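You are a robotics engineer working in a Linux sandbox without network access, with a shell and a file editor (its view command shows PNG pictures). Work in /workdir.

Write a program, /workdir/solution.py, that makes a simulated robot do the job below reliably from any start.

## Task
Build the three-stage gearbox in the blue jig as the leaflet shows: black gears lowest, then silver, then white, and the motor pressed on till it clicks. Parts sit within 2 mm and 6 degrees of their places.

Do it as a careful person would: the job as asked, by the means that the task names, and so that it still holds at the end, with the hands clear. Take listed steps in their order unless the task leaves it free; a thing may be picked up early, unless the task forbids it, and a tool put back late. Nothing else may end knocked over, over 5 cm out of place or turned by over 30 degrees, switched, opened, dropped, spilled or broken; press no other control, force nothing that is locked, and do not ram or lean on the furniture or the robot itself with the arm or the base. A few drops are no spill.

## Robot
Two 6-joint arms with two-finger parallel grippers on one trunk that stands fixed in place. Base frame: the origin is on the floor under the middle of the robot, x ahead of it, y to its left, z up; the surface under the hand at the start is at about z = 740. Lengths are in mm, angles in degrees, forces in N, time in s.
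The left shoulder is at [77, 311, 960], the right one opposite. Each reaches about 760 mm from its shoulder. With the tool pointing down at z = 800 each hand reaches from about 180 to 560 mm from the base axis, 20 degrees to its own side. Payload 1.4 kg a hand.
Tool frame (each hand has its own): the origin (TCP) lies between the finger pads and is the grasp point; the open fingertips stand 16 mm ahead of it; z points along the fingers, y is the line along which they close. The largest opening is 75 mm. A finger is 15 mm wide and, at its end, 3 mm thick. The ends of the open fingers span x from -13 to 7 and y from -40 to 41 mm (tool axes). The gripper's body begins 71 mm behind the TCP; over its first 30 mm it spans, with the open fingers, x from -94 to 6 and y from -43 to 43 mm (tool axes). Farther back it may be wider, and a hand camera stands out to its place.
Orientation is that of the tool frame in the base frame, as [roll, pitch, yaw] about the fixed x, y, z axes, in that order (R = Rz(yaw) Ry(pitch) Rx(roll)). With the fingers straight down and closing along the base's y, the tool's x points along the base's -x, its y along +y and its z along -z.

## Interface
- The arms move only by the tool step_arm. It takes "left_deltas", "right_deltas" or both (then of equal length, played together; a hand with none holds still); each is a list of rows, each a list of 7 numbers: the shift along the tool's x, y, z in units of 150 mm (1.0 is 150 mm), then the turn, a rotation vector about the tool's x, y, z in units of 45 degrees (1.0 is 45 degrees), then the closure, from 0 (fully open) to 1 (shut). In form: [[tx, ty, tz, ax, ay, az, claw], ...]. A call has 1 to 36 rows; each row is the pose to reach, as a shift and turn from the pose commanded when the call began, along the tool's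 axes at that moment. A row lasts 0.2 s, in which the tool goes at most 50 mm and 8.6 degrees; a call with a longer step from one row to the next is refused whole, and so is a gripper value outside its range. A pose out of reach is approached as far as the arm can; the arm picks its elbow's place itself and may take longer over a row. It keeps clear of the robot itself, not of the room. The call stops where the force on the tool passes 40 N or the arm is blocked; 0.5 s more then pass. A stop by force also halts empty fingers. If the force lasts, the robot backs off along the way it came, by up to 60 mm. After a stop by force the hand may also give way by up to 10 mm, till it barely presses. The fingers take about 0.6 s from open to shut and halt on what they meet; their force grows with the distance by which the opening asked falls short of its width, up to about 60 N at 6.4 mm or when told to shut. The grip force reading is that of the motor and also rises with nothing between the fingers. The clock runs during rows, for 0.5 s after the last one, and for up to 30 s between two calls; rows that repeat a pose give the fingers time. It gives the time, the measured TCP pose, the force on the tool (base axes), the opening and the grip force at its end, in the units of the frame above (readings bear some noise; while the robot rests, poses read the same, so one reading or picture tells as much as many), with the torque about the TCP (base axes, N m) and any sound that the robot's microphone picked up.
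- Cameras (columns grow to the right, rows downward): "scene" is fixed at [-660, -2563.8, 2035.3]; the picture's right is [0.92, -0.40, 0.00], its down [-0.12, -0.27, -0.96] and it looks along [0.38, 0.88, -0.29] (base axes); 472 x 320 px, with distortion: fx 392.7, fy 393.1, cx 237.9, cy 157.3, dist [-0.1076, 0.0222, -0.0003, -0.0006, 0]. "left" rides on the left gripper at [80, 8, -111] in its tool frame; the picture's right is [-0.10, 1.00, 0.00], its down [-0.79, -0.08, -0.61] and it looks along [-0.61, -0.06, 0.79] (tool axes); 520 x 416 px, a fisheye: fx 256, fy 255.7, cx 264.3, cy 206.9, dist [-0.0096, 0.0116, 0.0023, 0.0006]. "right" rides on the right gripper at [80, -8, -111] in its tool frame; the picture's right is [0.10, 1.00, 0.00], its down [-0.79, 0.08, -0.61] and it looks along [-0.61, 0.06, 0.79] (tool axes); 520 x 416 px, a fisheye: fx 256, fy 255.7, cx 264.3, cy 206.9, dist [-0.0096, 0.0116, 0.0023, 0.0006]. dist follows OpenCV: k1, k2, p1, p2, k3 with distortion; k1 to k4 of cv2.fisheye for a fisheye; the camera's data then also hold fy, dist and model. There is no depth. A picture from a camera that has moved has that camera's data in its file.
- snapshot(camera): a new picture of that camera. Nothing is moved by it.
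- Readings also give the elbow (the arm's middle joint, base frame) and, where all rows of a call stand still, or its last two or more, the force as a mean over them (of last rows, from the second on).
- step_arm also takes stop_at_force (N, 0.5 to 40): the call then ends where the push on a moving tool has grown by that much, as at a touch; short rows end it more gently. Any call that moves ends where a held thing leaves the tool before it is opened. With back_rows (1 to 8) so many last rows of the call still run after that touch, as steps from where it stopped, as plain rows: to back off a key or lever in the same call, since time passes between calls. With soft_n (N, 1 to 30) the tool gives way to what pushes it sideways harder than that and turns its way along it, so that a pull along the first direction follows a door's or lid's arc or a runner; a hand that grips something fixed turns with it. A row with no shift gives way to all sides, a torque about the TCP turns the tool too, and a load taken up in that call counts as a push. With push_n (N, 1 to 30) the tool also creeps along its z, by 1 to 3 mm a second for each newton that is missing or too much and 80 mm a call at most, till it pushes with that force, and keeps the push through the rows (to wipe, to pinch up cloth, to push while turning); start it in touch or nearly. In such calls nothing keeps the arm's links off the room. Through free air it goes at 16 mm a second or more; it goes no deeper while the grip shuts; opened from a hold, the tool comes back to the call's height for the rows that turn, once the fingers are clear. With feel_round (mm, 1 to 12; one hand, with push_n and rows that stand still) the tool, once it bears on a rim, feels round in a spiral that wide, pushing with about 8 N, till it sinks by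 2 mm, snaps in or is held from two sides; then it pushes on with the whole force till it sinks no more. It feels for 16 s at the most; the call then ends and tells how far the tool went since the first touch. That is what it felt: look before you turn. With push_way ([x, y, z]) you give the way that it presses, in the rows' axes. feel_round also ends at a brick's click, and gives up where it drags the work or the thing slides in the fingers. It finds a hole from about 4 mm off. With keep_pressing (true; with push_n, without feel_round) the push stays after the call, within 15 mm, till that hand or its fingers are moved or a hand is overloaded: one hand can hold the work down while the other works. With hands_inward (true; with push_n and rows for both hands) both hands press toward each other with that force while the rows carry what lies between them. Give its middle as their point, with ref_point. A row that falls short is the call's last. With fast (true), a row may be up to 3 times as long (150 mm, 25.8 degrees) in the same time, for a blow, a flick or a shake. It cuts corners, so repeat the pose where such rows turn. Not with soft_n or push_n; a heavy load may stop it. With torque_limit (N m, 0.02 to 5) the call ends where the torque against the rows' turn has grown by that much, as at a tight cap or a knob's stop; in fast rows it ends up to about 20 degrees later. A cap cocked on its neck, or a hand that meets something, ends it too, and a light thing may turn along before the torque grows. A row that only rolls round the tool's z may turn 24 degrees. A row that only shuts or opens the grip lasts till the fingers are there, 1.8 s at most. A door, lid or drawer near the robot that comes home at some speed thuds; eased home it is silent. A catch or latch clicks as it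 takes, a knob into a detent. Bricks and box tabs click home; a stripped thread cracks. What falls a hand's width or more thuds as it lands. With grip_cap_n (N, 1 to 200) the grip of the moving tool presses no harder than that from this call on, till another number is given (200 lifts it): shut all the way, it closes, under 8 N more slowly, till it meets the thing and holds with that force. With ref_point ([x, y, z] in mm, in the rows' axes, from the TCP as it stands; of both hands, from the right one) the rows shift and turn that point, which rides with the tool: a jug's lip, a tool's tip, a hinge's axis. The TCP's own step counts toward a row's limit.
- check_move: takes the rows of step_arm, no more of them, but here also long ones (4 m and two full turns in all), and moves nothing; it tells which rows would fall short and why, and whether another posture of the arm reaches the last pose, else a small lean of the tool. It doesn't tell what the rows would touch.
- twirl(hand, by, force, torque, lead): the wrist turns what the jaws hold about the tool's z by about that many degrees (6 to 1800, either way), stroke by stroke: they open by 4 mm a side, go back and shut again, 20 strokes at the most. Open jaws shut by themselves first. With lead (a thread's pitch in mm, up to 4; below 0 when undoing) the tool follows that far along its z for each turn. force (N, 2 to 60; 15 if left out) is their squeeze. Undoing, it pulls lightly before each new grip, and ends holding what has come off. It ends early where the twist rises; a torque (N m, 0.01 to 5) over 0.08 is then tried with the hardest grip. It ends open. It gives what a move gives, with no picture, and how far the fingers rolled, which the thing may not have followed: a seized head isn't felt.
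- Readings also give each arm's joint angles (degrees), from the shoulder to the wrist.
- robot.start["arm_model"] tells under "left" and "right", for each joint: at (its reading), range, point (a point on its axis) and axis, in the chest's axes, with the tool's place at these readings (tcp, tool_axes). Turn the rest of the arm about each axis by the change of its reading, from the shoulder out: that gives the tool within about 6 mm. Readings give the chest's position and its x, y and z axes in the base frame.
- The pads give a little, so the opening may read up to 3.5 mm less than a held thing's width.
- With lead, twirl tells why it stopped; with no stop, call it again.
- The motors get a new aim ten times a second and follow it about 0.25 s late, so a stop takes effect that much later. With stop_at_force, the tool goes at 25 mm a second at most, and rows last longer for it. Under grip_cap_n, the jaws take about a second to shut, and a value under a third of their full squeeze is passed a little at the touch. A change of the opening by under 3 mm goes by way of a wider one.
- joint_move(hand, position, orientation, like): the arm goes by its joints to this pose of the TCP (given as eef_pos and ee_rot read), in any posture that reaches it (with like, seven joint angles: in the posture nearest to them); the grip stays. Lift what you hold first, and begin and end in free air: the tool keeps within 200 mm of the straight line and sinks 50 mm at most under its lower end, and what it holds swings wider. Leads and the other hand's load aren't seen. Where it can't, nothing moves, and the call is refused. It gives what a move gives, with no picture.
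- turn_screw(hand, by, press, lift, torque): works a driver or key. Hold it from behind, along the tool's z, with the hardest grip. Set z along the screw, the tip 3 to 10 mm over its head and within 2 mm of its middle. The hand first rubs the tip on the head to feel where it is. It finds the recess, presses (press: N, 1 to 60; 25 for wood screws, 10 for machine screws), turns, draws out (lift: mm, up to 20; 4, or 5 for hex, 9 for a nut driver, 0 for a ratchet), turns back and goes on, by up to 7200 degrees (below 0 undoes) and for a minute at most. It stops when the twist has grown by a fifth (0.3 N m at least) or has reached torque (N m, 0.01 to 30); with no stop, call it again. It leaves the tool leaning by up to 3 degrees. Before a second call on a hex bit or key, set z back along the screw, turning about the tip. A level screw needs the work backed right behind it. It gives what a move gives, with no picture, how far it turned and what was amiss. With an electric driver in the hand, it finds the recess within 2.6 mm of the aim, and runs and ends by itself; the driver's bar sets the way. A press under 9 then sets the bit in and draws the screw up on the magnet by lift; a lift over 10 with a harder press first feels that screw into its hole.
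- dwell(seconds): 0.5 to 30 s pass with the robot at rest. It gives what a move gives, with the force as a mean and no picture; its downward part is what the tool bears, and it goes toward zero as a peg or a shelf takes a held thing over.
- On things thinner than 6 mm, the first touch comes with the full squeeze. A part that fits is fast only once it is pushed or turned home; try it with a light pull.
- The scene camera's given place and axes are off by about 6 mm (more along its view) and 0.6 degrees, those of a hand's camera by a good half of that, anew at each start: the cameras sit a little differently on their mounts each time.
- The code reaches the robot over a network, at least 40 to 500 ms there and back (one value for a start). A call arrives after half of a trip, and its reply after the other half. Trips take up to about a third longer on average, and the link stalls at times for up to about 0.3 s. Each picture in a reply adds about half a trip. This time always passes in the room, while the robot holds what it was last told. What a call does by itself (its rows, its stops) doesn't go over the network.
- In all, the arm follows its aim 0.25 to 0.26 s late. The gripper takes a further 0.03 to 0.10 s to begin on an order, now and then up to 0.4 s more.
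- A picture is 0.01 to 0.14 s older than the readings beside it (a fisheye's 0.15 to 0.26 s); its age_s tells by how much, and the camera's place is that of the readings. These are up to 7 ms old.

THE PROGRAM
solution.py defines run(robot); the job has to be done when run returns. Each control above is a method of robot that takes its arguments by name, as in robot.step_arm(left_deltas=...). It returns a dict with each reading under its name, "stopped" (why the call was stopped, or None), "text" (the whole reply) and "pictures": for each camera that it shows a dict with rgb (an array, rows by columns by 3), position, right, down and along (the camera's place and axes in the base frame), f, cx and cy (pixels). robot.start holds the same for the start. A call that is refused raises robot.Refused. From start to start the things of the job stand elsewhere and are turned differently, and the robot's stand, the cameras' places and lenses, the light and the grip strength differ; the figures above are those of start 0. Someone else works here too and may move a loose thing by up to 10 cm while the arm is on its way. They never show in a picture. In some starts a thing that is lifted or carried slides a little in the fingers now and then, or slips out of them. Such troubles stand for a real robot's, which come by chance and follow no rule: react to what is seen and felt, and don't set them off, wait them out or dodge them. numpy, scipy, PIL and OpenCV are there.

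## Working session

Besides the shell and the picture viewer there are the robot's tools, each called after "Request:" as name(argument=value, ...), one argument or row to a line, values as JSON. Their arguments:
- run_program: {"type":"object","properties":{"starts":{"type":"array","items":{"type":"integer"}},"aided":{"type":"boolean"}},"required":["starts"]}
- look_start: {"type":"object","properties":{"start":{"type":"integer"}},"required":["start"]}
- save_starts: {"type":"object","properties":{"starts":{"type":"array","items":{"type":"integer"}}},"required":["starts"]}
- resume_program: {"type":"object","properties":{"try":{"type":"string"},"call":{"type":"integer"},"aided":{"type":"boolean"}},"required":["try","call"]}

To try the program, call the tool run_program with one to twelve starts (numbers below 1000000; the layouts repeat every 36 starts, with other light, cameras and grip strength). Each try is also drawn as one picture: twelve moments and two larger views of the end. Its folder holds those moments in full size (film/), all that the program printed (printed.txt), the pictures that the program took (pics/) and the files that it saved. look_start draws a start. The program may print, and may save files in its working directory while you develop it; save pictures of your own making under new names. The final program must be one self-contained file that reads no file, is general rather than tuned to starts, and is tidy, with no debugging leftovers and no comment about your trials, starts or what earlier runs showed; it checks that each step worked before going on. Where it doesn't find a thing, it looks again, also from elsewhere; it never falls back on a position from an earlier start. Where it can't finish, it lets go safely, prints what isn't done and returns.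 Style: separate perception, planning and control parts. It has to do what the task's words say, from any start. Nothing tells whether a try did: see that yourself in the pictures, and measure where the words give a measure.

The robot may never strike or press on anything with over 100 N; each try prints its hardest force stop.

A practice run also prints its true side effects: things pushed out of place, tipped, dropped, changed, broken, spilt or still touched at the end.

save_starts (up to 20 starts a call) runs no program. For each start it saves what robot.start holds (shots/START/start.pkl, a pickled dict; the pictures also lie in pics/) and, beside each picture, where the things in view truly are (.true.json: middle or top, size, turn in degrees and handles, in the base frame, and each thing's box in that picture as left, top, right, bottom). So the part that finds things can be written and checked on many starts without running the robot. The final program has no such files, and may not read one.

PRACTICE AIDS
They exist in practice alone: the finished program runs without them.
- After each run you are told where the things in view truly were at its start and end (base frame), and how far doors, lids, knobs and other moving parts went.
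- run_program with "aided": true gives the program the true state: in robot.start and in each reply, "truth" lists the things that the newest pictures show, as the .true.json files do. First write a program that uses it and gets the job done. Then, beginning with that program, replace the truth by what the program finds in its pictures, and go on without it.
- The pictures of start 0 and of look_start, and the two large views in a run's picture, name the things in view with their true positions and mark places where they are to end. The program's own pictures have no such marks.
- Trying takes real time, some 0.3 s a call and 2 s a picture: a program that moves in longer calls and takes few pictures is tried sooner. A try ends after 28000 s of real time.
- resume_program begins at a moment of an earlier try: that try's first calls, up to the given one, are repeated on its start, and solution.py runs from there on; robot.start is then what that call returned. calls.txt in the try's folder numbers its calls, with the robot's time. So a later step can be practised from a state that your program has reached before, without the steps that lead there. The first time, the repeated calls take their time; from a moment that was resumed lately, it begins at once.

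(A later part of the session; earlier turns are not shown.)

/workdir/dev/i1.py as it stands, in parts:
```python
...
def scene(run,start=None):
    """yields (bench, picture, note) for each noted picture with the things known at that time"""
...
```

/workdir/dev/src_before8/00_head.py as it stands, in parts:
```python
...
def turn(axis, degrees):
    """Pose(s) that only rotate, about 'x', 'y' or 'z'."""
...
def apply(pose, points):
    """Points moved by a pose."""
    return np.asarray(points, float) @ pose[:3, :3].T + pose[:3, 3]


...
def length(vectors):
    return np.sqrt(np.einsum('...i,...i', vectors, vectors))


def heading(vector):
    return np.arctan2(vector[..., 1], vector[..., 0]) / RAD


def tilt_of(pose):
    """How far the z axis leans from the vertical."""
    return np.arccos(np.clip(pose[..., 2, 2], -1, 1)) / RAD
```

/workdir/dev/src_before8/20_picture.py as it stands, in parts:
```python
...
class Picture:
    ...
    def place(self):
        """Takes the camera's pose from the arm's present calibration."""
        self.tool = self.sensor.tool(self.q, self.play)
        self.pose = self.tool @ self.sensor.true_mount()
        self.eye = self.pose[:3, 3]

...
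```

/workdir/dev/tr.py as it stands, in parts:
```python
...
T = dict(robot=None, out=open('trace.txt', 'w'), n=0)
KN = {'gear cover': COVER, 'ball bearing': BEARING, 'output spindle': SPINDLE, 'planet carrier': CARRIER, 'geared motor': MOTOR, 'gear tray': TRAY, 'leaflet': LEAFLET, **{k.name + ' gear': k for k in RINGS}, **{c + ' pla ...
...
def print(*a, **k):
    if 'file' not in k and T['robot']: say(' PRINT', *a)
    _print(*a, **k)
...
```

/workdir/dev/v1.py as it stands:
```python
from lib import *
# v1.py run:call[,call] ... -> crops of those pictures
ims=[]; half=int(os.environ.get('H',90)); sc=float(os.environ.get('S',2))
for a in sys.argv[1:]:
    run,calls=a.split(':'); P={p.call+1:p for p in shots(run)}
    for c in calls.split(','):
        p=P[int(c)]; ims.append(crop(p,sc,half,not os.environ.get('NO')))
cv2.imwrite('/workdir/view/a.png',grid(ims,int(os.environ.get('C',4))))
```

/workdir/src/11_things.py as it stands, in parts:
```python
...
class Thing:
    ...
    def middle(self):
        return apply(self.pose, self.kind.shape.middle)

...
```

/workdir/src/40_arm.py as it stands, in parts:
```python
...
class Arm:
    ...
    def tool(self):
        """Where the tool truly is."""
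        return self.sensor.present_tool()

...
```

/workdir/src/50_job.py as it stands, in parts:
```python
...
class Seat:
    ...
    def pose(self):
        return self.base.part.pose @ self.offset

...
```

```bash
cd /workdir/runs; awk '/STEP 6 /,0' 027_start58/trace.txt | cut -c1-200 | head -30; echo; awk '/STEP 18 /,0' 027_start54/trace.txt | cut -c1-200 | head -40; echo;  awk '/STEP 18 /,0' 027_start37/trace.txt | cut -c1-200 | head -50
```

```text
 243 == STEP 6 black planet 3 clock 374 cpu 23 ['white ring']
 243   plan planet -0.93 [421.2 -24.4 740. ] yaw 0.0 tilt 0.0 right pitch 22 cost 3.0  
 247      see inspect planet 0.90/1  [422.1 -22.4 738.2] yaw 0.0 tilt 2.0 TRUE bl [419.0, -25.0] z740 yaw -59 tilt 0
 247   plan planet -1.02 [422.1 -22.4 738.2] yaw 0.0 tilt 2.0 left pitch 8 cost 16.3  
 248  PRINT The black planet 3 is tried again: there is no clear way for the arm.
 248  RECOVER {'regrip': False} False
 249     grip 29.0 -> 28.9 0N [194.35 608.44 983.  ]
 252   plan planet -0.91 [420.1 -26.8 740. ] yaw 0.0 tilt 0.0 left pitch 15 cost 2.7  
 253  PRINT The black planet 3 is tried again: there is no clear way for the arm.
 253  RECOVER {'regrip': False} False
 254     grip 29.0 -> 28.9 0N [194.29 608.88 983.09]
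 257   plan planet -0.87 [419.3 -27.2 740. ] yaw 0.0 tilt 0.0 left pitch 15 cost 2.8  
 258  PRINT The black planet 3 is tried again: there is no clear way for the arm.
 258  RECOVER {'regrip': False} False
 259     grip 29.0 -> 28.9 0N [194.29 608.73 983.09]
 262   plan planet -0.89 [419.7 -26.6 740. ] yaw 0.0 tilt 0.0 left pitch 15 cost 2.7  
 263  PRINT The black planet 3 is tried again: there is no clear way for the arm.
 263  RECOVER {'regrip': False} False
 264     grip 29.0 -> 28.9 0N [194.33 608.71 983.01]
 267   plan planet -0.83 [419.  -26.4 740. ] yaw 0.0 tilt 0.0 left pitch 15 cost 2.8  
 268  PRINT The black planet 3 is tried again: there is no clear way for the arm.
 268  RECOVER {'regrip': False} False
 269     grip 29.0 -> 28.9 0N [194.31 608.58 982.97]
 273   plan planet -0.86 [418.9 -27.8 740. ] yaw 0.0 tilt 0.0 left pitch 15 cost 2.7  
 274  PRINT The black planet 3 is tried again: there is no clear way for the arm.
 274  RECOVER {'regrip': False} False
 275     grip 29.0 -> 28.9 0N [194.3  608.55 982.95]
 278   plan planet -0.88 [419.7 -27.1 740. ] yaw 0.0 tilt 0.0 left pitch 15 cost 2.7  
 279  PRINT The black planet 3 is tried again: there is no clear way for the arm.
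 279  RECOVER {'regrip': False} False

 702 == STEP 18 motor clock 1328 cpu 64 []
 702   plan motor -0.32 [624.  244.6 746. ] yaw 90.0 tilt 0.0 left pitch 42 cost 10.6  
 706      see inspect motor 0.47/0  [619.6 252.3 751.1] yaw 2.2 tilt 23.6 TRUE ge [623.0, 246.0] z746 yaw -88 tilt 0
 706   plan motor -0.43 [619.6 252.3 751.1] yaw 2.2 tilt 23.6 left pitch 25 cost 15.2 RELAY [ 420. -200.  740.] yaw -50.0 tilt 0.0 
 708      settle 1.55 in 0 [ 1.03  0.09 -2.63  0.22 -0.08 -0.21] [ 1.03  0.09 -2.63  0.22 -0.08 -0.21]
 710      see pick motor 0.34/10 BAD [619.6 252.3 751.1] yaw 2.2 tilt 23.6 TRUE ge [623.0, 246.0] z746 yaw -88 tilt 0
 710  PRINT The motor is tried again: it is not under the hand.
 710  RECOVER {'regrip': False} False
 711     grip 52.0 -> 51.6 0N [629.72 245.85 806.28]
 715   plan motor -0.42 [633.4 247.5 740. ] yaw 90.0 tilt 0.0 left pitch 42 cost 10.6  
 718      see inspect motor 0.42/0 BAD [642.1 232.8 740.4] yaw 155.0 tilt 1.5 TRUE ge [623.0, 246.0] z746 yaw -88 tilt 0
 727   GONE motor [633.4  247.49 777.85] TRUE ge [623.0, 246.0] z746 yaw -88 tilt 0
 727  SURVEY
 765   plan motor -0.29 [630.7 245.1 740. ] yaw 90.0 tilt 0.0 left pitch 42 cost 10.6  
 768      see inspect motor 0.41/0 BAD [643.5 232.2 737.5] yaw 153.7 tilt 0.3 TRUE ge [623.0, 246.0] z746 yaw -88 tilt 0
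 779   GONE motor [630.7  245.09 777.85] TRUE ge [623.0, 246.0] z746 yaw -88 tilt 0
 779  SURVEY
 818   plan motor -0.38 [630.5 246.5 740. ] yaw 90.0 tilt 0.0 left pitch 42 cost 10.6  
 821      see inspect motor 0.49/0  [617.9 254.  751.4] yaw 0.1 tilt 24.8 TRUE ge [623.0, 246.0] z746 yaw -88 tilt 0
 821   plan motor -0.42 [617.9 254.  751.4] yaw 0.1 tilt 24.8 left pitch 24 cost 15.2 RELAY [ 420. -200.  740.] yaw -50.0 tilt 0.0 
 823      settle 0.71 in 0 [ 0.06 -0.62 -1.04  0.01 -0.09 -0.15] [ 0.06 -0.62 -1.04  0.01 -0.09 -0.15]
 825      see pick motor 0.33/10 BAD [617.9 254.  751.4] yaw 0.1 tilt 24.8 TRUE ge [623.0, 246.0] z746 yaw -88 tilt 0
 825  PRINT The motor is tried again: it is not under the hand.
 825  RECOVER {'regrip': False} False
 826     grip 52.0 -> 51.6 0N [630.33 247.63 804.82]
 830   plan motor -0.46 [632.6 247.9 740. ] yaw 90.0 tilt 0.0 left pitch 42 cost 10.6  
 833      see inspect motor 0.39/0 BAD [644.  230.6 739.2] yaw 176.4 tilt 0.9 TRUE ge [623.0, 246.0] z746 yaw -88 tilt 0
 843   GONE motor [632.62 247.88 777.85] TRUE ge [623.0, 246.0] z746 yaw -88 tilt 0
 843  SURVEY
 882   plan motor -0.37 [632.1 247.5 740. ] yaw 90.0 tilt 0.0 left pitch 42 cost 10.6  
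 885      see inspect motor 0.38/3 BAD [641.  234.6 740.8] yaw 155.1 tilt 0.6 TRUE ge [623.0, 246.0] z746 yaw -88 tilt 0
 895   GONE motor [632.06 247.54 777.85] TRUE ge [623.0, 246.0] z746 yaw -88 tilt 0
 895  SURVEY
 934   plan motor -0.40 [630.9 248.8 740. ] yaw 90.0 tilt 0.0 left pitch 42 cost 10.6  
 937      see inspect motor 0.37/0 BAD [641.6 233.8 741.2] yaw 174.0 tilt 2.2 TRUE ge [623.0, 246.0] z746 yaw -88 tilt 0
 948   GONE motor [630.95 248.83 777.85] TRUE ge [623.0, 246.0] z746 yaw -88 tilt 0
 948  SURVEY
 987   plan motor -0.32 [631.  243.1 740. ] yaw 90.0 tilt 0.0 left pitch 42 cost 10.6  
 990      see inspect motor 0.35/0 BAD [643.8 232.4 738.1] yaw 159.5 tilt 0.5 TRUE ge [623.0, 246.0] z746 yaw -88 tilt 0
 999   GONE motor [631.04 243.13 777.85] TRUE ge [623.0, 246.0] z746 yaw -88 tilt 0

 575 == STEP 18 motor clock 1130 cpu 65 []
 575   plan motor -0.54 [347.4 213.8 746. ] yaw 105.0 tilt 0.0 right pitch 29 cost 4.0  
 578      see inspect motor 0.74/1  [342.  205.2 748.6] yaw 106.9 tilt 0.6 TRUE ge [342.0, 212.0] z746 yaw -70 tilt 0
 578   plan motor -0.55 [342.  205.2 748.6] yaw 106.9 tilt 0.6 right pitch 29 cost 3.0  
 579      settle 1.34 in 0 [ 1.17  0.17 -1.21  0.07 -0.02 -0.01] [ 1.17  0.17 -1.21  0.07 -0.02 -0.01]
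 581      see pick motor 0.45/1 BAD [342.  205.2 748.6] yaw 106.9 tilt 0.6 TRUE ge [342.0, 212.0] z746 yaw -70 tilt 0
 581  PRINT The motor is tried again: it is not under the hand.
 581  RECOVER {'regrip': False} False
 582     grip 52.0 -> 51.7 0N [339.01 204.66 804.37]
 587   plan motor -0.31 [370.5 199.1 778.2] yaw 50.1 tilt 100.0 right pitch 35 cost 67.7  
 591      see inspect motor 0.97/0  [369.4 194.5 778.7] yaw 52.5 tilt 102.8 TRUE ge [400.0, 179.0] z716 yaw -127 tilt 102
 591   plan motor 0.09 [369.4 194.5 778.7] yaw 52.5 tilt 102.8 right pitch 37 cost 77.7  
 592      settle 1.17 in 0 [-0.85 -1.92 -7.27 -0.82 -0.   -0.22] [-0.85 -1.92 -7.27 -0.82 -0.   -0.22]
 595      see pick motor 0.78/45 BAD [369.4 194.5 778.7] yaw 52.5 tilt 102.8 TRUE ge [401.0, 180.0] z716 yaw -126 tilt 103
 595  PRINT The motor is tried again: it is not under the hand.
 595  RECOVER {'regrip': False} False
 596     grip 52.0 -> 51.8 0N [406.23 177.73 798.85]
 601   plan motor 0.16 [369.8 201.4 788.1] yaw 150.0 tilt 100.0 left pitch 10 cost 79.6 RELAY [321.4 432.3 782.1] yaw 120.0 tilt 100.0 
 604      see inspect motor 0.91/0  [365.5 197.2 780.4] yaw -127.8 tilt 103.4 TRUE ge [400.0, 179.0] z716 yaw -127 tilt 102
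 604   plan motor 0.00 [365.5 197.2 780.4] yaw -127.8 tilt 103.4 right pitch 38 cost 76.4  
 608      see inspect motor 0.91/0  [377.6 201.9 778.7] yaw 53.2 tilt 102.6 TRUE ge [400.0, 179.0] z716 yaw -127 tilt 102
 608   plan motor -0.27 [377.6 201.9 778.7] yaw 53.2 tilt 102.6 left pitch 13 cost 88.3 RELAY [343.3 363.2 772.7] yaw 173.2 tilt 102.6 
 612      see inspect motor 0.92/2  [365.3 199.1 782. ] yaw 51.2 tilt 103.8 TRUE ge [400.0, 179.0] z716 yaw -127 tilt 102
 612   plan motor -0.26 [365.3 199.1 782. ] yaw 51.2 tilt 103.8 right pitch 39 cost 73.7  
 617      see inspect motor 0.92/0  [373.5 198.3 778.7] yaw 53.3 tilt 102.5 TRUE ge [400.0, 179.0] z716 yaw -127 tilt 102
 617   plan motor -0.29 [373.5 198.3 778.7] yaw 53.3 tilt 102.5 left pitch 13 cost 88.4 RELAY [343.4 363.2 772.7] yaw 173.3 tilt 102.5 
 621      see inspect motor 0.90/2  [365.5 198.6 781.1] yaw 51.6 tilt 103.8 TRUE ge [400.0, 179.0] z716 yaw -127 tilt 102
 621   plan motor 0.07 [365.5 198.6 781.1] yaw 51.6 tilt 103.8 right pitch 39 cost 76.7  
 626      see inspect motor 0.94/0  [374.8 199.3 778.9] yaw 53.3 tilt 102.4 TRUE ge [400.0, 179.0] z716 yaw -127 tilt 102
 626   plan motor -0.26 [374.8 199.3 778.9] yaw 53.3 tilt 102.4 left pitch 13 cost 87.3 RELAY [343.3 363.2 772.9] yaw 173.3 tilt 102.4 
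 630      see inspect motor 0.91/2  [365.4 198.9 781.5] yaw -128.4 tilt 103.9 TRUE ge [400.0, 179.0] z716 yaw -127 tilt 102
 630   plan motor 0.06 [365.4 198.9 781.5] yaw -128.4 tilt 103.9 right pitch 39 cost 78.3  
 634      see inspect motor 0.60/2  [378.9 206.5 778.3] yaw 46.0 tilt 97.6 TRUE ge [400.0, 179.0] z716 yaw -127 tilt 102
 634   plan motor -0.29 [378.9 206.5 778.3] yaw 46.0 tilt 97.6 right pitch 35 cost 69.6  
 636      settle 6.53 in 1 [ -7.1  -11.32 -24.24  -3.53   1.12   0.03] [ -6.04  -9.35 -24.37  -3.17   1.03  -0.63]
 638      see pick motor 0.26/10 BAD [378.9 206.5 778.3] yaw 46.0 tilt 97.6 TRUE ge [402.0, 181.0] z717 yaw -126 tilt 103
 638  PRINT The motor is tried again: it is not under the hand.
 638  RECOVER {'regrip': False} False
 639     grip 52.0 -> 51.5 0N [416.02 190.67 818.48]
 644   plan motor 0.18 [371.8 202.5 788.1] yaw 150.0 tilt 100.0 left pitch 10 cost 79.7 RELAY [321.4 432.3 782.1] yaw 120.0 tilt 100.0 
 647      see inspect motor 0.91/0  [365.7 197.7 779.9] yaw -127.8 tilt 103.4 TRUE ge [400.0, 179.0] z716 yaw -126 tilt 102
 647   plan motor -0.25 [365.7 197.7 779.9] yaw -127.8 tilt 103.4 right pitch 38 cost 79.0  
 651      see inspect motor 0.91/0  [377.7 201.8 778.2] yaw -126.8 tilt 102.4 TRUE ge [400.0, 179.0] z716 yaw -126 tilt 102
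 651   plan motor -0.30 [377.7 201.8 778.2] yaw -126.8 tilt 102.4 left pitch 13 cost 88.9 RELAY [343.3 363.2 772.2] yaw -6.8 tilt 102.4 
 655      see inspect motor 0.96/2  [365.7 198.5 780.5] yaw 51.9 tilt 103.6 TRUE ge [400.0, 179.0] z716 yaw -126 tilt 102
 655   plan motor 0.00 [365.7 198.5 780.5] yaw 51.9 tilt 103.6 right pitch 38 cost 77.8  
 660      see inspect motor 0.91/0  [376.5 201.3 778.4] yaw -126.7 tilt 102.5 TRUE ge [400.0, 179.0] z716 yaw -126 tilt 102
 660   plan motor -0.27 [376.5 201.3 778.4] yaw -126.7 tilt 102.5 left pitch 13 cost 89.0 RELAY [343.4 363.2 772.4] yaw -6.7 tilt 102.5 
 664      see inspect motor 0.90/2  [365.4 198.  780.3] yaw 51.7 tilt 103.7 TRUE ge [400.0, 179.0] z716 yaw -126 tilt 102
 664   plan motor 0.09 [365.4 198.  780.3] yaw 51.7 tilt 103.7 right pitch 38 cost 77.9  
```

```bash
cd /workdir/dev; cat i1.py; cat ../src/23_colours.py; grep -h "plan planet" ../runs/027_start52/trace.txt | cut -c1-100
```

```text
from lib import *
import copy
def scene(run,start=None):
    """yields (bench, picture, note) for each noted picture with the things known at that time"""
    st,log,notes=load(run,start); st0=load_start(start) if start else st
    for n in notes:
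        if not isinstance(n,dict) or 'known' not in n: continue
        def make(n=n):
            b=Bench(); a=Arm(FakeStart(st0),n['arm'],b.belief); s=a.sensor; s.values=n['values'].copy(); b.belief.reset(s,np.diag((Sensor.SPREAD*.03)**2))
            p=mkpic(log[n['call']][2]['pictures'][n['arm']],s,n['play'],n['opening']); s.q,s.play=p.q,p.play; p.truth=log[n['call']][2].get('truth'); p.call=n['call']
            b.table.widen([[200,-700],[900,-700],[900,700],[200,700]])
            for k,T,held,fitted in n['known']:
                t=b.add(Thing(KINDS[k],inverse(s.present_tool())@T if held else T,s if held else None,fitted=fitted),[.3]*6 if fitted or KINDS[k] not in PARTS else Bench.UPRIGHT)
            return b,p
        yield n,make
if __name__=='__main__':
    ims=[]
    for run in sys.argv[1:]:
        for n,make in scene(run):
            if n['tag']!='inspect' or not n['things']: continue
            b,p=make(); kind=KINDS[n['things'][0][0]]; f=Finder(b,[p]); at=n['things'][0][1][:3,3]
            found=sorted(f.find([kind]),key=lambda t:length(t.middle()-at))
            if not found: print(run,p.call,'none'); continue
            t=found[0]; g=f.adopted[t]; s=''
            keep=t.place
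            for r,pl in [(r,r.thing.place) for r in g.rivals][:0]:
                t.place=pl; b.belief.reset(t,np.diag((Bench.UPRIGHT if r.upright else Bench.TILTED)**2)); fit=b.fit(p,t); s+=' [%.0f/%.0f %.0f>%.0f d%.2f s%.2f n%d]'%(tilt_of(r.thing.place),heading(r.thing.place[:3,0]),r.gain,heading(fit.pose[:3,0]),r.density,fit.support,fit.count)
            f.sharpen(t); u=min([u for u in p.truth if KN.get(u['name']) is kind],key=lambda u:length(t.middle()-u['centre']))
            print(run,p.call,kind.name,'true yaw %.0f tilt %.0f'%(u['yaw'],u['tilt']),'-> %.0f %.0f'%(heading(t.pose[:3,0]),tilt_of(t.pose)),s)
            ims.append(draw(p,[t],3 if kind.shape.radius<20 else 1.875,50 if kind.shape.radius<20 else 80,text=f'{run} {p.call}'))
    cv2.imwrite('/workdir/view/a.png',grid(ims,5))


# Each material's log brightness, greenness and blueness, and their spreads, balanced on the mat.
COLOURS = {
    'mat': ((-.25, .58, -.23), (.3, .1, .05)),
    'blue': ((.15, .36, .57), (.4, .07, .1)),
    'grey': ((.3, .04, .07), (.25, .06, .05)),
    'cream': ((.87, -.03, -.08), (.13, .04, .03)),
    'paper': ((.75, 0, -.04), (.3, .05, .04)),
    'white': ((.72, 0, -.06), (.3, .06, .04)),
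    'silver': ((.22, .04, .01), (.3, .07, .04)),
    'steel': ((-.03, .03, .01), (.36, .07, .04)),
    'glare': ((.8, 0, 0), (.6, .08, .055)),
    'mirror': ((-.3, .25, -.1), (.5, .22, .1)),
    'dark': ((-.7, .04, .01), (.3, .07, .05)),
    'black': ((-1.25, .13, .01), (.4, .13, .08)),
    'black on blue': ((-1.2, .22, .3), (.35, .1, .15)),
    'olive': ((-.52, .06, -.1), (.38, .08, .08)),
    'red': ((-.1, -.45, -.02), (.3, .3, .05)),
}
LOOKS = {'gear': ('black', 'black on blue', 'dark', 'grey', 'silver', 'white'), 'steel': ('steel', 'glare'), 'silver': ('silver', 'glare')}
MAT_COLOUR = (.47, 1, .79)
FLOORS = ('mat', 'cream', 'blue', 'grey')
PLANET_SHADES = {'black': (-9, -0.2), 'silver': (-0.2, 0.8), 'white': (0.5, 9)}


class Sight:
    """A picture as colours: how well each material fits each pixel, and how well the things
    that are already known explain it."""
    FARTHEST, MOST_GAIN = 520, 3.0

    def __init__(self, picture):
        picture.place()
        self.picture, self.size = picture, picture.rgb.shape[:2]
        pixels = np.mgrid[:self.size[1], :self.size[0]].T.astype(np.float32)
        self.rays = np.float16(picture.rays(pixels))
        self.ground = picture.at_height(pixels[1::3, 1::3], TABLE)
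        away = length(self.ground - picture.eye)
        seen = picture.shows(self.ground.reshape(-1, 3), 3).reshape(away.shape)
        red, green, blue = cv2.split(np.float32(picture.rgb[1::3, 1::3]))
        self.mat = seen & (away < min(650, 2.5 * (picture.eye[2] - TABLE))) & (green > 1.4 * red) & (green > 1.1 * blue)
        if self.mat.sum() > 300:
            picture.sensor.mat_colour = np.median(picture.rgb[1::3, 1::3][self.mat], 0)
        red, green, blue = cv2.split(picture.rgb * np.float32(MAT_COLOUR / picture.sensor.mat_colour))
        level = (red + green + blue) / 3
        colours = np.log(level + .08), (green - red) / (level + .12), (blue - green) / (level + .12)
        fits = {material: self.fit(colours, material) for material in COLOURS}
        fits.update({material: np.max([fits[look] for look in looks], 0) for material, looks in LOOKS.items()})
        self.explained = np.maximum(fits['mat'], np.max(list(fits.values()), 0) - self.MOST_GAIN)
        self.fits = {material: np.float16(fit) for material, fit in fits.items()}
        self.levels, self.blueness = np.float16(colours[0]), np.float16(colours[2])
        self.open = self.enlarged(seen & (away < self.FARTHEST), self.size)

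    @staticmethod
    def enlarged(mask, size):
        return cv2.resize(np.uint8(mask), size[::-1], interpolation=cv2.INTER_NEAREST) > 0

    @staticmethod
    def fit(colours, material):
        """The log likelihood of each pixel's colour, with heavy tails."""
        usual, spread = np.float32(COLOURS[material])
        distance = sum(((colour - mean) / sigma) ** 2 for colour, mean, sigma in zip(colours, usual, spread))
        return -3.5 * np.log1p(distance / 4) - np.log(spread).sum()

    def mat_points(self):
        """Points on the table where large stretches of mat are seen."""
        solid = cv2.erode(np.uint8(self.mat), np.ones((2, 2)))
        _, labels, stats, _ = cv2.connectedComponentsWithStats(solid)
        return self.ground[self.mat & (solid > 0) & (stats[labels, cv2.CC_STAT_AREA] > 300)][:, :2]

    def keep_within(self, table):
        """Leaves out what lies beyond the table."""
        self.open &= self.enlarged(table.margin(self.ground) > 3, self.size)

    def render(self, thing, margin=0):
        """The window of the picture round a thing, and a mask in it for each of its materials."""
        shape = thing.kind.shape
        pixels = self.picture.project(apply(thing.pose, shape.rims))
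        low, high = (np.clip(end, 0, self.size[::-1]).astype(int) for end in (pixels.min(0) - margin, pixels.max(0) + margin + 2))
        window = slice(low[1], high[1]), slice(low[0], high[0])
        step = int(np.sqrt(np.prod(high - low) / 6000)) + 1
        rays = np.float32(self.rays[window][step // 2::step, step // 2::step])
        if not rays.size:
            return window, {}
        distance, piece = self.picture.cast(thing, rays.reshape(-1, 3))
        materials = np.array([p.material for p in shape.pieces])
        masks = {m: (np.isfinite(distance) & (materials == m)[piece]).reshape(rays.shape[:2]) for m in set(materials)}
        return window, {m: np.float32(self.enlarged(mask, (high - low)[::-1])) for m, mask in masks.items()}

    def explain(self, thing):
        """Takes a thing as known."""
        window, masks = self.render(thing, 4)
        for material, mask in masks.items():
            near = cv2.dilate(mask, np.ones((7, 7))) > 0
            if thing.kind in PARTS or thing.kind is LEAFLET:
                self.open[window] &= ~near
            self.explained[window][near] = np.maximum(self.explained[window], self.fits[material][window])[near]

    def gain(self, material, window=np.s_[:, :]):
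        """How much better a material fits each pixel than what is known."""
        return np.maximum(self.fits[material][window] - self.explained[window], -self.MOST_GAIN) * self.open[window]

    def match(self, thing, slack):
        """The best gain of a thing's shape within slack pixels of where it is, the number of
        pixels that it covers, and the pixel of its middle there. Its blurred border counts little."""
        middle = self.picture.project(thing.middle())
        if length(thing.middle() - self.picture.eye) > self.FARTHEST + 50:
            return 0.0, 0.0, middle
        window, masks = self.render(thing)
        if not masks or not self.open[window].any():
            return 0.0, 0.0, middle
        core = cv2.blur(sum(masks.values()), (3, 3), borderType=cv2.BORDER_CONSTANT) ** 4
        masks = {material: mask * core for material, mask in masks.items()}
        wider = tuple(slice(max(w.start - slack, 0), min(w.stop + slack, n)) for w, n in zip(window, self.size))
        scores = sum(cv2.matchTemplate(self.gain(m, wider), mask, cv2.TM_CCORR) for m, mask in masks.items())
        row, column = np.unravel_index(scores.argmax(), scores.shape)
        moved = (wider[1].start + column - window[1].start, wider[0].start + row - window[0].start)
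        return scores.max(), (sum(masks.values()) * self.open[window]).sum(), middle + moved

    def shades(self, thing):
        """The shade of each of a thing's pixels. Below zero it is the log brightness of a dark pixel;
        above, it grows as a pixel is yellower, and brighter than the floor, which lies in the same light."""
        window, masks = self.render(thing, int(12 / self.picture.pixel_size(thing.middle())))
        inside = sum(masks.values(), np.zeros_like(self.open[window])) > 0
        floor = np.array([self.fits[material][window] for material in FLOORS])
        around = ~inside & (floor.max(0) > 2)
        usual = np.array([COLOURS[material][0][0] for material in FLOORS])[floor.argmax(0)]
        light = np.median((self.levels[window] - usual)[around]) if around.any() else 0
        levels = self.levels[window]
        whiteness = levels - np.clip(light, -0.7, 0.2) - 4 * np.clip(self.blueness[window], -0.1, 0.04)
        return np.where(levels < -0.25, levels, np.maximum(whiteness, 0))[inside & self.open[window]]

    def blobs(self, materials):
        """The unexplained patches of some materials: their middles, areas and spans, in pixels."""
        better = np.max([self.gain(material) for material in materials], 0) > 1
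        solid = cv2.morphologyEx(np.uint8(better), cv2.MORPH_OPEN, np.ones((3, 3)))
        _, _, stats, middles = cv2.connectedComponentsWithStats(cv2.dilate(solid, np.ones((3, 3))))
        return zip(middles[1:], stats[1:, cv2.CC_STAT_AREA], stats[1:, 2:4].max(1))
 190   plan planet -0.90 [ 536.4 -290.9  740. ] yaw 0.0 tilt 0.0 right pitch 29 cost 4.9  
 194   plan planet -0.90 [ 535.6 -293.3  740. ] yaw 0.0 tilt 0.1 right pitch 29 cost 3.8  
 223   plan planet -0.85 [ 376.  -161.8  740. ] yaw 0.0 tilt 0.0 left pitch 22 cost 3.0  
 227   plan planet -0.97 [ 375.  -161.2  740. ] yaw 0.1 tilt 0.0 left pitch 22 cost 2.0  
 258   plan planet -0.75 [380.   14.7 740. ] yaw 0.0 tilt 0.0 left pitch 15 cost 2.0  
 261   plan planet -1.07 [377.7  16.8 740. ] yaw 0.1 tilt 0.0 left pitch 15 cost 1.0  
 355   plan planet 0.40 [ 362.7 -215.   740. ] yaw 0.0 tilt 0.0 left pitch 29 cost 4.8  
 358   plan planet 0.30 [ 361.1 -214.5  740. ] yaw 0.1 tilt 0.1 left pitch 29 cost 3.8  
 386   plan planet 0.42 [ 398.  -123.9  740. ] yaw 0.0 tilt 0.0 left pitch 15 cost 2.0  
 389   plan planet 0.36 [ 396.7 -123.6  740. ] yaw 0.1 tilt 0.0 left pitch 15 cost 1.0  
 494   plan planet 0.68 [ 409.4 -258.6  740. ] yaw 0.0 tilt 0.0 right pitch 22 cost 3.0  
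 498   plan planet 0.65 [ 408.9 -258.9  740. ] yaw 0.0 tilt 0.1 right pitch 22 cost 2.0  
 589   plan planet 0.78 [318.3 -90.2 740. ] yaw 0.0 tilt 0.0 left pitch 15 cost 2.0  
 592   plan planet 0.98 [316.3 -92.8 740. ] yaw 0.0 tilt 0.0 left pitch 15 cost 1.0  
 621   plan planet 0.82 [501.8 137.8 740. ] yaw 0.0 tilt 0.0 left pitch 15 cost 2.5  
 624   plan planet 0.99 [501.3 140.4 740. ] yaw -0.0 tilt 0.0 left pitch 15 cost 1.5  
 683   plan planet 0.36 [390.8 -70.7 740. ] yaw 0.0 tilt 0.0 left pitch 15 cost 2.0  
 726   plan planet 0.34 [391.2 -77.3 740. ] yaw 0.0 tilt 0.0 left pitch 15 cost 2.0  
 770   plan planet 0.33 [391.7 -76.7 740. ] yaw 0.0 tilt 0.0 left pitch 15 cost 2.0  
 813   plan planet 0.31 [394.  -76.3 740. ] yaw 0.0 tilt 0.0 left pitch 15 cost 2.0  
 857   plan planet 0.31 [390.4 -69.5 740. ] yaw 0.0 tilt 0.0 left pitch 15 cost 2.0  
 899   plan planet 0.33 [391.9 -77.7 740. ] yaw 0.0 tilt 0.0 left pitch 15 cost 2.0  
 982   plan planet 0.32 [391.4 -77.4 740. ] yaw 0.0 tilt 0.0 left pitch 15 cost 2.0  
1024   plan planet 0.32 [392.4 -77.4 740. ] yaw 0.0 tilt 0.0 left pitch 15 cost 2.0  
1067   plan planet 0.26 [392.9 -72.4 740. ] yaw 0.0 tilt 0.0 left pitch 15 cost 2.0  
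1110   plan planet 0.31 [390.3 -70.3 740. ] yaw 0.0 tilt 0.0 left pitch 15 cost 2.0  
1151   plan planet 0.34 [392.7 -77.2 740. ] yaw 0.0 tilt 0.0 left pitch 15 cost 2.0  
1193   plan planet 0.31 [390.2 -71.1 740. ] yaw 0.0 tilt 0.0 left pitch 15 cost 2.0  
1234   plan planet 0.32 [391.7 -77.4 740. ] yaw 0.0 tilt 0.0 left pitch 15 cost 2.0  
1276   plan planet 0.30 [391.9 -77.5 740. ] yaw 0.0 tilt 0.0 left pitch 15 cost 2.0  
```

```bash
cd /workdir/runs; python3 - <<'E'
import re,glob,collections
for f in sorted(glob.glob('02[67]*/trace.txt')):
    d=collections.defaultdict(list); last=None
    for l in open(f):
        m=re.search(r'see inspect planet .*TRUE (\w\w)',l)
        if m and 'BAD' not in l: last=m[1]
        m=re.search(r'plan planet (\S+)',l)
        if m and last: d[last].append(m[1]); last=None
    print(f[:11],*['%s %s'%(k,' '.join(v[:5])) for k,v in sorted(d.items())],sep=' | ')
E
cd ../dev; H=100 S=1.8 python3 v1.py 027_start54:706,710,718,768 027_start37:578,581,587,591 2>&1 | tail -3
```

```text
026_start0/
026_start10 | bl -0.95 -0.91 -0.90 | si -0.98 0.13 0.26 0.76 | wh 1.11 1.08 1.11
026_start11 | bl -1.26 -0.90 -1.11 -0.90 | si -0.99 0.07 0.00
026_start13
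026_start14
026_start16 | bl -1.09 -1.15 -1.05 -1.05 -0.83
026_start17 | bl -1.17 -1.17 -0.86 -0.88 | si 0.09
026_start18 | bl -0.98 -0.88 -1.21 -1.05 -1.05 | si 0.33 0.42 0.17 | wh 1.02 1.04 1.19
026_start2/ | bl -0.96 -0.94 -0.86 -0.98 | si 0.25 0.19 0.39 | wh 1.00 1.15 1.23 1.23
026_start22
026_start5/ | bl -0.95 -1.08 -1.12 | si 0.31 0.31 0.33 0.22 0.30
026_start9/
027_start37 | bl -0.86 -1.18 -1.02 | si 0.30 0.31 0.27 | wh 1.10 1.09 1.11
027_start38 | bl -0.83 -0.84 -0.67 -1.12 | si 0.38 0.29 0.20 | wh 1.05 1.08 1.21
027_start41 | bl -1.12 -1.22 -1.24
027_start47 | bl -1.33 -1.18 -0.83 | si 0.14 0.41 0.46 0.51 0.58 | wh 1.26 1.17 1.20
027_start52 | bl -0.90 -0.97 -1.07 | si 0.30 0.36 0.34 0.33 0.31 | wh 0.65 0.98 0.99
027_start53 | bl -1.14 -0.92 -0.85 -1.14 -1.02 | si 0.08 0.33 0.22 | wh 0.75 0.81 0.82 0.81 0.88
027_start54 | bl -1.02 -1.13 -0.62 -1.07 | si 0.23 0.15 0.37 | wh 0.91 0.96 1.07
027_start58 | bl -0.93 -1.13 -1.02
```

View /workdir/view/a.png

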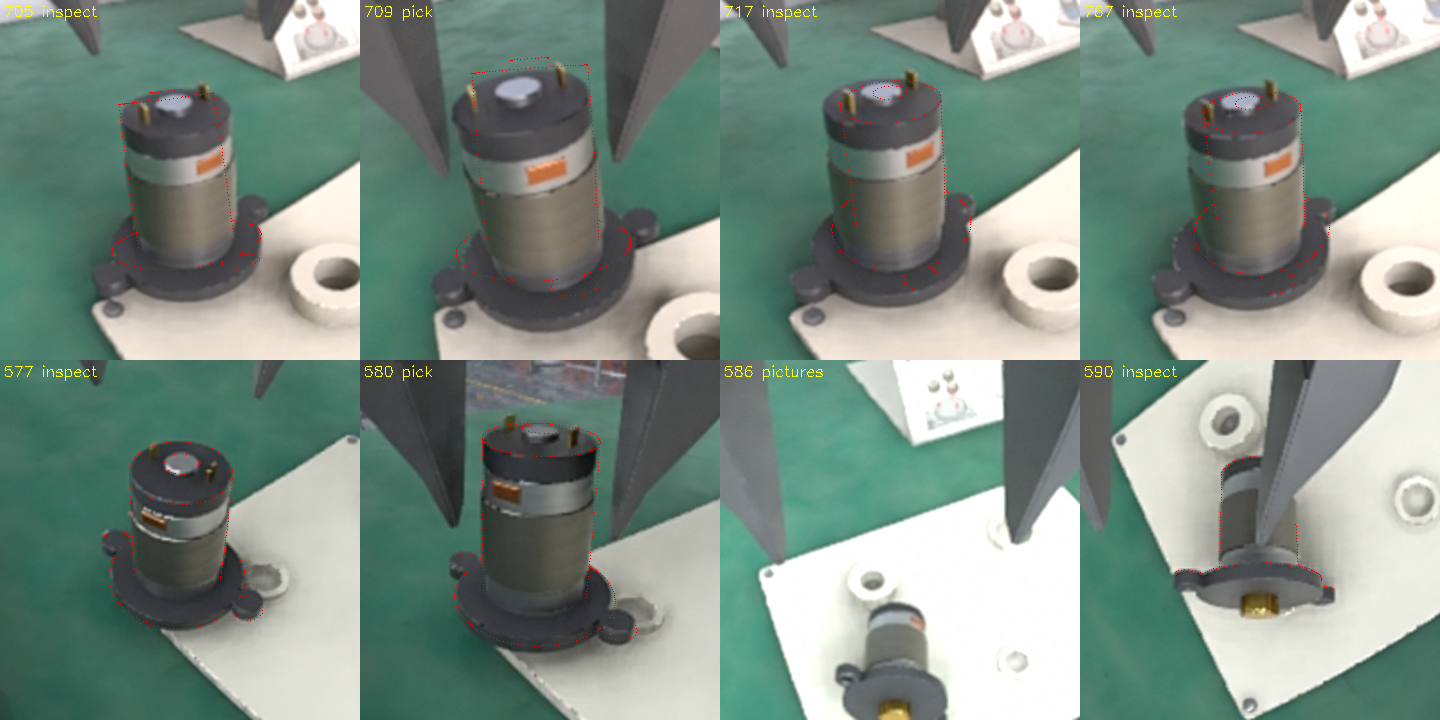

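```bash
cd /workdir/dev; cat ../src/10_solids.py | sed -n 1,144p; cat m2.py | head -40
```

```text
# ================================================================ models

def clip_rays(planes, eye, rays):
    """Where rays from the eye enter and leave the convex body normal . point <= offset."""
    along = planes[:, :3] @ rays.T
    along[abs(along) < 1e-9] = 1e-9
    at = (planes[:, 3] - planes[:, :3] @ eye)[:, None] / along
    return np.where(along < 0, at, 0).max(0), np.where(along > 0, at, np.inf).min(0)


def box_planes(low, high):
    return np.c_[np.vstack([-np.eye(3), np.eye(3)]), np.r_[-np.asarray(low), high]]


@dataclass
class Tube:
    """An upright hollow cylinder. Its faint edges, named as in outline(), are not looked for.
    A crease is that stretch of an upper rim where both faces are seen."""
    material: str
    inner: float
    outer: float
    bottom: float
    top: float
    x: float = 0.0
    y: float = 0.0
    faint: tuple = ()

    def cast(self, eye, rays, shrink=0.0):
        """How far along each ray it is met; infinite for a miss."""
        origin = eye[:2] - (self.x, self.y)
        a, b = rays[:, 0] ** 2 + rays[:, 1] ** 2 + 1e-12, rays[:, :2] @ origin

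        def crossings(radius):
            root = np.sqrt(np.maximum(b * b - a * (origin @ origin - radius ** 2), 0))
            return (-b - root) / a, (-b + root) / a

        rise = np.where(abs(rays[:, 2]) < 1e-9, 1e-9, rays[:, 2])
        low, high = (self.bottom + shrink - eye[2]) / rise, (self.top - shrink - eye[2]) / rise
        enter, leave = crossings(self.outer - shrink)
        enter = np.maximum(np.maximum(enter, np.minimum(low, high)), 0)
        leave = np.minimum(leave, np.maximum(low, high))
        if self.inner:
            first, last = crossings(self.inner + shrink)
            enter = np.where((enter > first) & (enter < last), last, enter)
        return np.where(enter < leave, enter, np.inf)

    def distance(self, points):
        radius = np.hypot(points[..., 0] - self.x, points[..., 1] - self.y)
        side = np.maximum(radius - self.outer, self.inner - radius if self.inner else -np.inf)
        end = np.maximum(points[..., 2] - self.top, self.bottom - points[..., 2])
        return np.hypot(np.maximum(side, 0), np.maximum(end, 0)) + np.minimum(np.maximum(side, end), 0)

    def rims(self):
        """Points round both of its ends."""
        circle = turn('z', np.linspace(0, 360, 4 + int(self.outer), endpoint=False))[:, :3, 0] * self.outer
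        return np.vstack([circle + (self.x, self.y, z) for z in (self.bottom, self.top)])

    def outline(self, eye, step):
        """Points on the rims and flanks, their tangents, and the points moved off the end faces."""
        for name, radius, z, beyond in (('top', self.outer, self.top, .3), ('foot', self.outer, self.bottom, -.3),
                                        ('mouth', self.inner, self.top, .3), ('floor', self.inner, self.bottom, -.3)):
            if radius and name not in self.faint:
                angle = np.linspace(0, 2 * np.pi, max(8, int(2 * np.pi * radius / step)), endpoint=False)
                facing = (eye[0] - self.x) * np.cos(angle) + (eye[1] - self.y) * np.sin(angle) > radius
                if 'crease' in self.faint and z == self.top:
                    angle = angle[facing == (name == 'mouth')]
                c, s = np.cos(angle), np.sin(angle)
                points = np.c_[self.x + radius * c, self.y + radius * s, np.full(len(c), z)]
                yield points, np.c_[-s, c, 0 * c], points + (0, 0, -beyond)
        away = np.hypot(eye[0] - self.x, eye[1] - self.y)
        z = np.arange(self.bottom + step / 2, self.top - step / 4, step)
        if away > self.outer and 'flank' not in self.faint:
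            for side in (-1, 1):
                angle = np.arctan2(eye[1] - self.y, eye[0] - self.x) + side * np.arccos(self.outer / away)
                points = np.c_[0 * z + self.x + self.outer * np.cos(angle), 0 * z + self.y + self.outer * np.sin(angle), z]
                yield points, np.c_[0 * z, 0 * z, 0 * z + 1], points


@dataclass
class Box:
    """An upright block, with the methods of Tube."""
    material: str
    half_x: float
    half_y: float
    bottom: float
    top: float
    x: float = 0.0
    y: float = 0.0
    faint: tuple = ()

    def corners(self):
        return (np.array([self.x - self.half_x, self.y - self.half_y, self.bottom]),
                np.array([self.x + self.half_x, self.y + self.half_y, self.top]))

    def cast(self, eye, rays, shrink=0.0):
        low, high = self.corners()
        enter, leave = clip_rays(box_planes(low + shrink, high - shrink), eye, rays)
        return np.where(enter < leave, enter, np.inf)

    def distance(self, points):
        low, high = self.corners()
        out = np.maximum(low - points, points - high)
        return length(np.maximum(out, 0)) + np.minimum(out.max(-1), 0)

    def rims(self):
        low, high = self.corners()
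        return np.array(list(itertools.product(*np.linspace(low[:2], high[:2], 5).T, (self.bottom, self.top))))

    def outline(self, eye, step):
        low, high = self.corners()
        for name, z, beyond in (('top', self.top, .3), ('foot', self.bottom, -.3)):
            for axis, side in itertools.product((0, 1), (low, high)):
                if name not in self.faint:
                    along = np.arange(low[axis] + 4, high[axis] - 4, 1.5 * step)
                    points = np.tile([*side[:2], z], (len(along), 1))
                    points[:, axis] = along
                    yield points, np.tile(np.eye(3)[axis], (len(along), 1)), points + (0, 0, -beyond)


class Solid:
    """A rigid shape made of tubes and boxes, standing on z = 0."""

    def __init__(self, *pieces):
        self.pieces = pieces
        self.rims = np.vstack([p.rims() for p in pieces])
        self.height, self.radius = self.rims[:, 2].max(), length(self.rims[:, :2]).max()
        self.middle = np.array([0, 0, self.height / 2])
        self.extent = np.hypot(self.radius, self.height / 2)

    def cast(self, eye, rays, shrink=0.0):
        """How far along each ray the shape is met, and on which piece."""
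        hits = np.array([p.cast(eye, rays, shrink) for p in self.pieces])
        return hits.min(0), hits.argmin(0)

    def distance(self, points):
        return np.min([p.distance(points) for p in self.pieces], 0)

    def outline(self, eye, step):
        """Points and tangents of the edges that are seen from the eye."""
        points, tangents, probes = map(np.vstack, zip(*(e for p in self.pieces for e in p.outline(eye, step))))
        seen = (self.distance(probes) > -0.1) & (self.cast(eye, points - eye, 0.12)[0] > 1)
        return points[seen], tangents[seen]
from m1 import *
def spots(p,d):
    level=np.log(np.float32(p.rgb).mean(2)+15); s=1.0/p.pixel_size(d.middle())
    return cv2.GaussianBlur(level,(0,0),0.8*s)-cv2.GaussianBlur(level,(0,0),2.0*s)
rows=[]
for run in sys.argv[1:]:
    for n,b,p,d,err in disc_cases(run):
        S=spots(p,d); T=d.pose@turn('z',err); h=d.kind.shape.height
        heads=apply(T,np.c_[turn('z',PIN_ANGLES)[:,:2,0]*PIN_CIRCLE,[h-.5]*3]); seen=p.shows(heads,2.5)
        for t in b.things:
            if t.holder: seen&=p.cast(t,heads-p.eye,-1.5)[0]>1
        for k in np.flatnonzero(seen):
            on=[t for t in b.things if t.kind is PLANET and t.fitted and length(t.middle()+(0,0,4)-heads[k])<6]
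            c=p.project(heads[k]); s=p.pixel_size(heads[k]); g=np.mgrid[-2.5:2.51:.1,-2.5:2.51:.1].reshape(2,-1).T
            v=cv2.remap(S,np.float32(c+g/s)[None],None,cv2.INTER_CUBIC)[0]; i=v.argmax()
            rows.append((run,int((d.pose[2,3]+h-805)//15) if on else -1,*g[i],v[i]))
for st in (-1,0,1,2):
    a=np.array([r[2:] for r in rows if r[1]==st]); print(st,len(a),'x',np.percentile(a[:,0],[5,25,50,75,95]),'y',np.percentile(a[:,1],[5,25,50,75,95]),'v',np.percentile(a[:,2],[5,25,50,75,95]))
for run in sys.argv[1:]:
    a=np.array([r[2:] for r in rows if r[1]==-1 and r[0]==run])
    if len(a): print(run,len(a),np.median(a,0),a.std(0))
```

```bash
cd /workdir/dev; cat > n1.py <<'E'
from i1 import *
def holds(run):
    """yields lists of (bench,picture,held thing, truth entry, residual in tool axes) for each hold; the held thing is reset to its place at the take"""
    cur=[]; place=None; last=None
    for n,make in scene(run):
        held=[k for k in n['known'] if k[2]]
        if not held:
            if cur: yield cur
            cur=[]; continue
        b,p=make(); t=next(t for t in b.things if t.holder)
        if not cur: place=t.place.copy()
        t.now=t.place.copy(); t.place=place.copy()
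        us=[u for u in p.truth or [] if KN.get(u['name']) is t.kind]
        if not us: cur.append((b,p,t,None,None,n)); continue
        u=min(us,key=lambda u:length(t.middle()-u['centre']))
        offs=[]
        for o in b.things:
            if o.fitted and o.kind.period==180:
                c=[w for w in p.truth if KN.get(w['name']) is o.kind]
                if c: offs.append(np.r_[np.array(c[0]['centre'][:2])-o.pose[:2,3],0])
        off=np.mean(offs,0) if offs else np.full(3,np.nan)
        mid=apply(t.pose,(0,0,(u['foot_top_z'][1]-u['foot_top_z'][0])/2 if u['tilt']<3 else t.kind.shape.height/2))
        cur.append((b,p,t,u,(np.array(u['centre'])-off-mid),n))
    if cur: yield cur
if __name__=='__main__':
    for run in sys.argv[1:]:
        for h in holds(run):
            s=[]; flag=False
            for b,p,t,u,r,n in h[:3]:
                if u is None: continue
                w=turn('z',heading(p.tool[:3,0]))[:3,:3].T@r
                s.append('%d %s t%.0f/%.0f'%(p.call+1,w.round(1),u['tilt'],tilt_of(t.pose))); flag|=abs(u['tilt']-tilt_of(t.pose))>3.5 or np.nan_to_num(length(w))>3.5
            if flag: print(run[:11],t.kind.name,*s,sep=' | ')
E
python3 n1.py $(cd ../runs; ls -d 026* 027*) 2>&1 | cut -c1-170
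```

```text
026_start0 | cover | 158 [nan nan nan] t6/0 | 162 [nan nan nan] t5/1
026_start0 | cover | 199 [nan nan nan] t6/0 | 205 [nan nan nan] t6/0
026_start0 | cover | 242 [nan nan nan] t6/0 | 245 [nan nan nan] t6/1
026_start0 | cover | 271 [nan nan nan] t6/0 | 275 [nan nan nan] t5/1
026_start0 | cover | 348 [nan nan nan] t6/0 | 352 [nan nan nan] t5/1
026_start0 | cover | 404 [nan nan nan] t7/0 | 407 [nan nan nan] t6/1
026_start0 | cover | 444 [nan nan nan] t6/0 | 448 [nan nan nan] t6/1
026_start10 | cover | 120 [nan nan nan] t5/0 | 123 [nan nan nan] t5/1
026_start10 | cover | 162 [nan nan nan] t5/0 | 168 [nan nan nan] t4/1
026_start10 | cover | 203 [nan nan nan] t6/0 | 207 [nan nan nan] t4/1
026_start10 | cover | 244 [nan nan nan] t5/0 | 248 [nan nan nan] t5/0
026_start10 | cover | 278 [nan nan nan] t5/0 | 281 [nan nan nan] t4/1
026_start10 | cover | 317 [nan nan nan] t5/0 | 320 [nan nan nan] t4/1
026_start10 | carrier | 645 [-0.4  0.4  3.3] t4/0 | 648 [-0.2 -0.1  3.4] t3/3
026_start11 | bearing | 146 [-3.4 -0.7  1.1] t1/0 | 149 [-3.4 -1.5  0.8] t2/2
026_start13 | cover | 242 [nan nan nan] t4/0 | 245 [nan nan nan] t3/1
026_start13 | cover | 275 [nan nan nan] t4/0 | 278 [nan nan nan] t3/1
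026_start13 | cover | 377 [nan nan nan] t4/0 | 380 [nan nan nan] t3/1
026_start13 | cover | 409 [nan nan nan] t4/0 | 412 [nan nan nan] t3/1
026_start14 | cover | 190 [nan nan nan] t6/0 | 193 [nan nan nan] t6/0
026_start14 | cover | 225 [nan nan nan] t5/0 | 229 [nan nan nan] t5/0
026_start14 | cover | 340 [nan nan nan] t5/0 | 346 [nan nan nan] t5/1
026_start14 | cover | 383 [nan nan nan] t5/0 | 386 [nan nan nan] t5/0
026_start14 | cover | 420 [nan nan nan] t5/0 | 423 [nan nan nan] t5/0
026_start16 | planet | 350 [-0.4 -3.  -1.1] t2/2 | 353 [-0.8 -3.2 -1.7] t1/2 | 365 [-1.  -2.4 -0.4] t1/1
026_start17 | cover | 228 [nan nan nan] t6/0 | 232 [nan nan nan] t5/1
026_start17 | cover | 263 [nan nan nan] t6/0 | 269 [nan nan nan] t5/1
026_start17 | cover | 300 [nan nan nan] t6/0 | 303 [nan nan nan] t5/0
026_start18 | bearing | 138 [-3.  -2.  -0.7] t1/0 | 142 [-2.6 -2.1 -1.5] t1/1 | 151 [-2.  -1.8 -0.6] t1/1
026_start18 | spindle | 181 [1.6 2.7 1.9] t2/0
026_start18 | spindle | 201 [-2.4 -2.9 -0.8] t0/0 | 205 [-3.1 -2.6 -0.3] t1/1
026_start18 | planet | 346 [-1.6  0.2 -0.6] t6/1 | 350 [-0.8  0.1 -1.1] t5/1
026_start18 | carrier | 407 [3.5 2.4 1.6] t0/0 | 412 [3.6 1.8 1.3] t2/1
026_start2 | planet | 682 [-1.  -1.4 -0.2] t5/1 | 686 [-1.5 -0.1 -0.7] t6/2 | 693 [-1.1 -0.5 -0.3] t5/1
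026_start2 | motor | 804 [-2.2 -0.3 -2.8] t1/2 | 810 [-1.  -0.7 -2.9] t2/2 | 825 [-1.4 -0.3 -1.9] t1/1
026_start22 | cover | 132 [nan nan nan] t7/0 | 135 [nan nan nan] t7/1
026_start22 | cover | 166 [nan nan nan] t7/0 | 170 [nan nan nan] t7/1
026_start22 | cover | 200 [nan nan nan] t7/0 | 203 [nan nan nan] t7/0
026_start22 | cover | 237 [nan nan nan] t7/0 | 240 [nan nan nan] t7/0
026_start22 | cover | 304 [nan nan nan] t7/0 | 307 [nan nan nan] t7/1
026_start22 | cover | 340 [nan nan nan] t7/0 | 343 [nan nan nan] t8/1
026_start22 | cover | 375 [nan nan nan] t7/0 | 378 [nan nan nan] t7/1
026_start22 | cover | 414 [nan nan nan] t7/0 | 420 [nan nan nan] t8/1
026_start5 | bearing | 213 [-3.  -2.8  1.4] t0/0 | 217 [-2.7 -2.   0.4] t2/2
026_start5 | black ring | 376 [-1.5  0.8 -5.2] t1/1 | 381 [-0.7  0.1 -6. ] t2/2
026_start5 | carrier | 419 [-2.4  1.3  2.6] t1/0
026_start5 | planet | 646 [-1.4 -3.2  0.9] t1/0
026_start9 | cover | 132 [nan nan nan] t5/0 | 135 [nan nan nan] t5/1
026_start9 | cover | 170 [nan nan nan] t6/0 | 175 [nan nan nan] t5/1
026_start9 | cover | 207 [nan nan nan] t6/0 | 210 [nan nan nan] t5/1
026_start9 | cover | 399 [nan nan nan] t5/1 | 402 [nan nan nan] t5/1
027_start37 | carrier | 311 [2.5 1.  2.6] t1/0 | 315 [2.9 0.6 1.5] t2/1
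027_start41 | spindle | 190 [2.7 2.1 2.8] t0/0 | 194 [2.4 1.9 2. ] t0/0
027_start47 | planet | 478 [-5.6  0.6 -1.8] t0/1
027_start47 | planet | 611 [-0.  -1.3  3.5] t10/0 | 614 [-0.6 -1.3  4.1] t9/0
027_start52 | planet | 509 [-0.2 -0.6  2.3] t5/0 | 512 [-0.1 -0.4  1.7] t4/1 | 521 [-0.8 -0.1  0.6] t1/0
027_start53 | planet | 365 [-0.6 -3.1  1.4] t1/0
027_start53 | carrier | 447 [2.3 1.6 2.6] t1/0 | 452 [2.  1.  2.3] t2/1
027_start54 | bearing | 144 [-3.2 -2.4 -1.8] t2/0 | 147 [-2.9 -1.9 -2.6] t1/0
027_start54 | black ring | 353 [-1.4  3.2 -1.2] t1/0 | 357 [-0.8  2.7 -2.7] t1/1
027_start54 | carrier | 388 [2.4 2.5 1.7] t1/0 | 392 [2.7 2.4 1.7] t1/1
027_start54 | carrier | 544 [-3.  -1.6 -0.8] t1/0 | 547 [-2.1 -0.6 -0.6] t1/0
```

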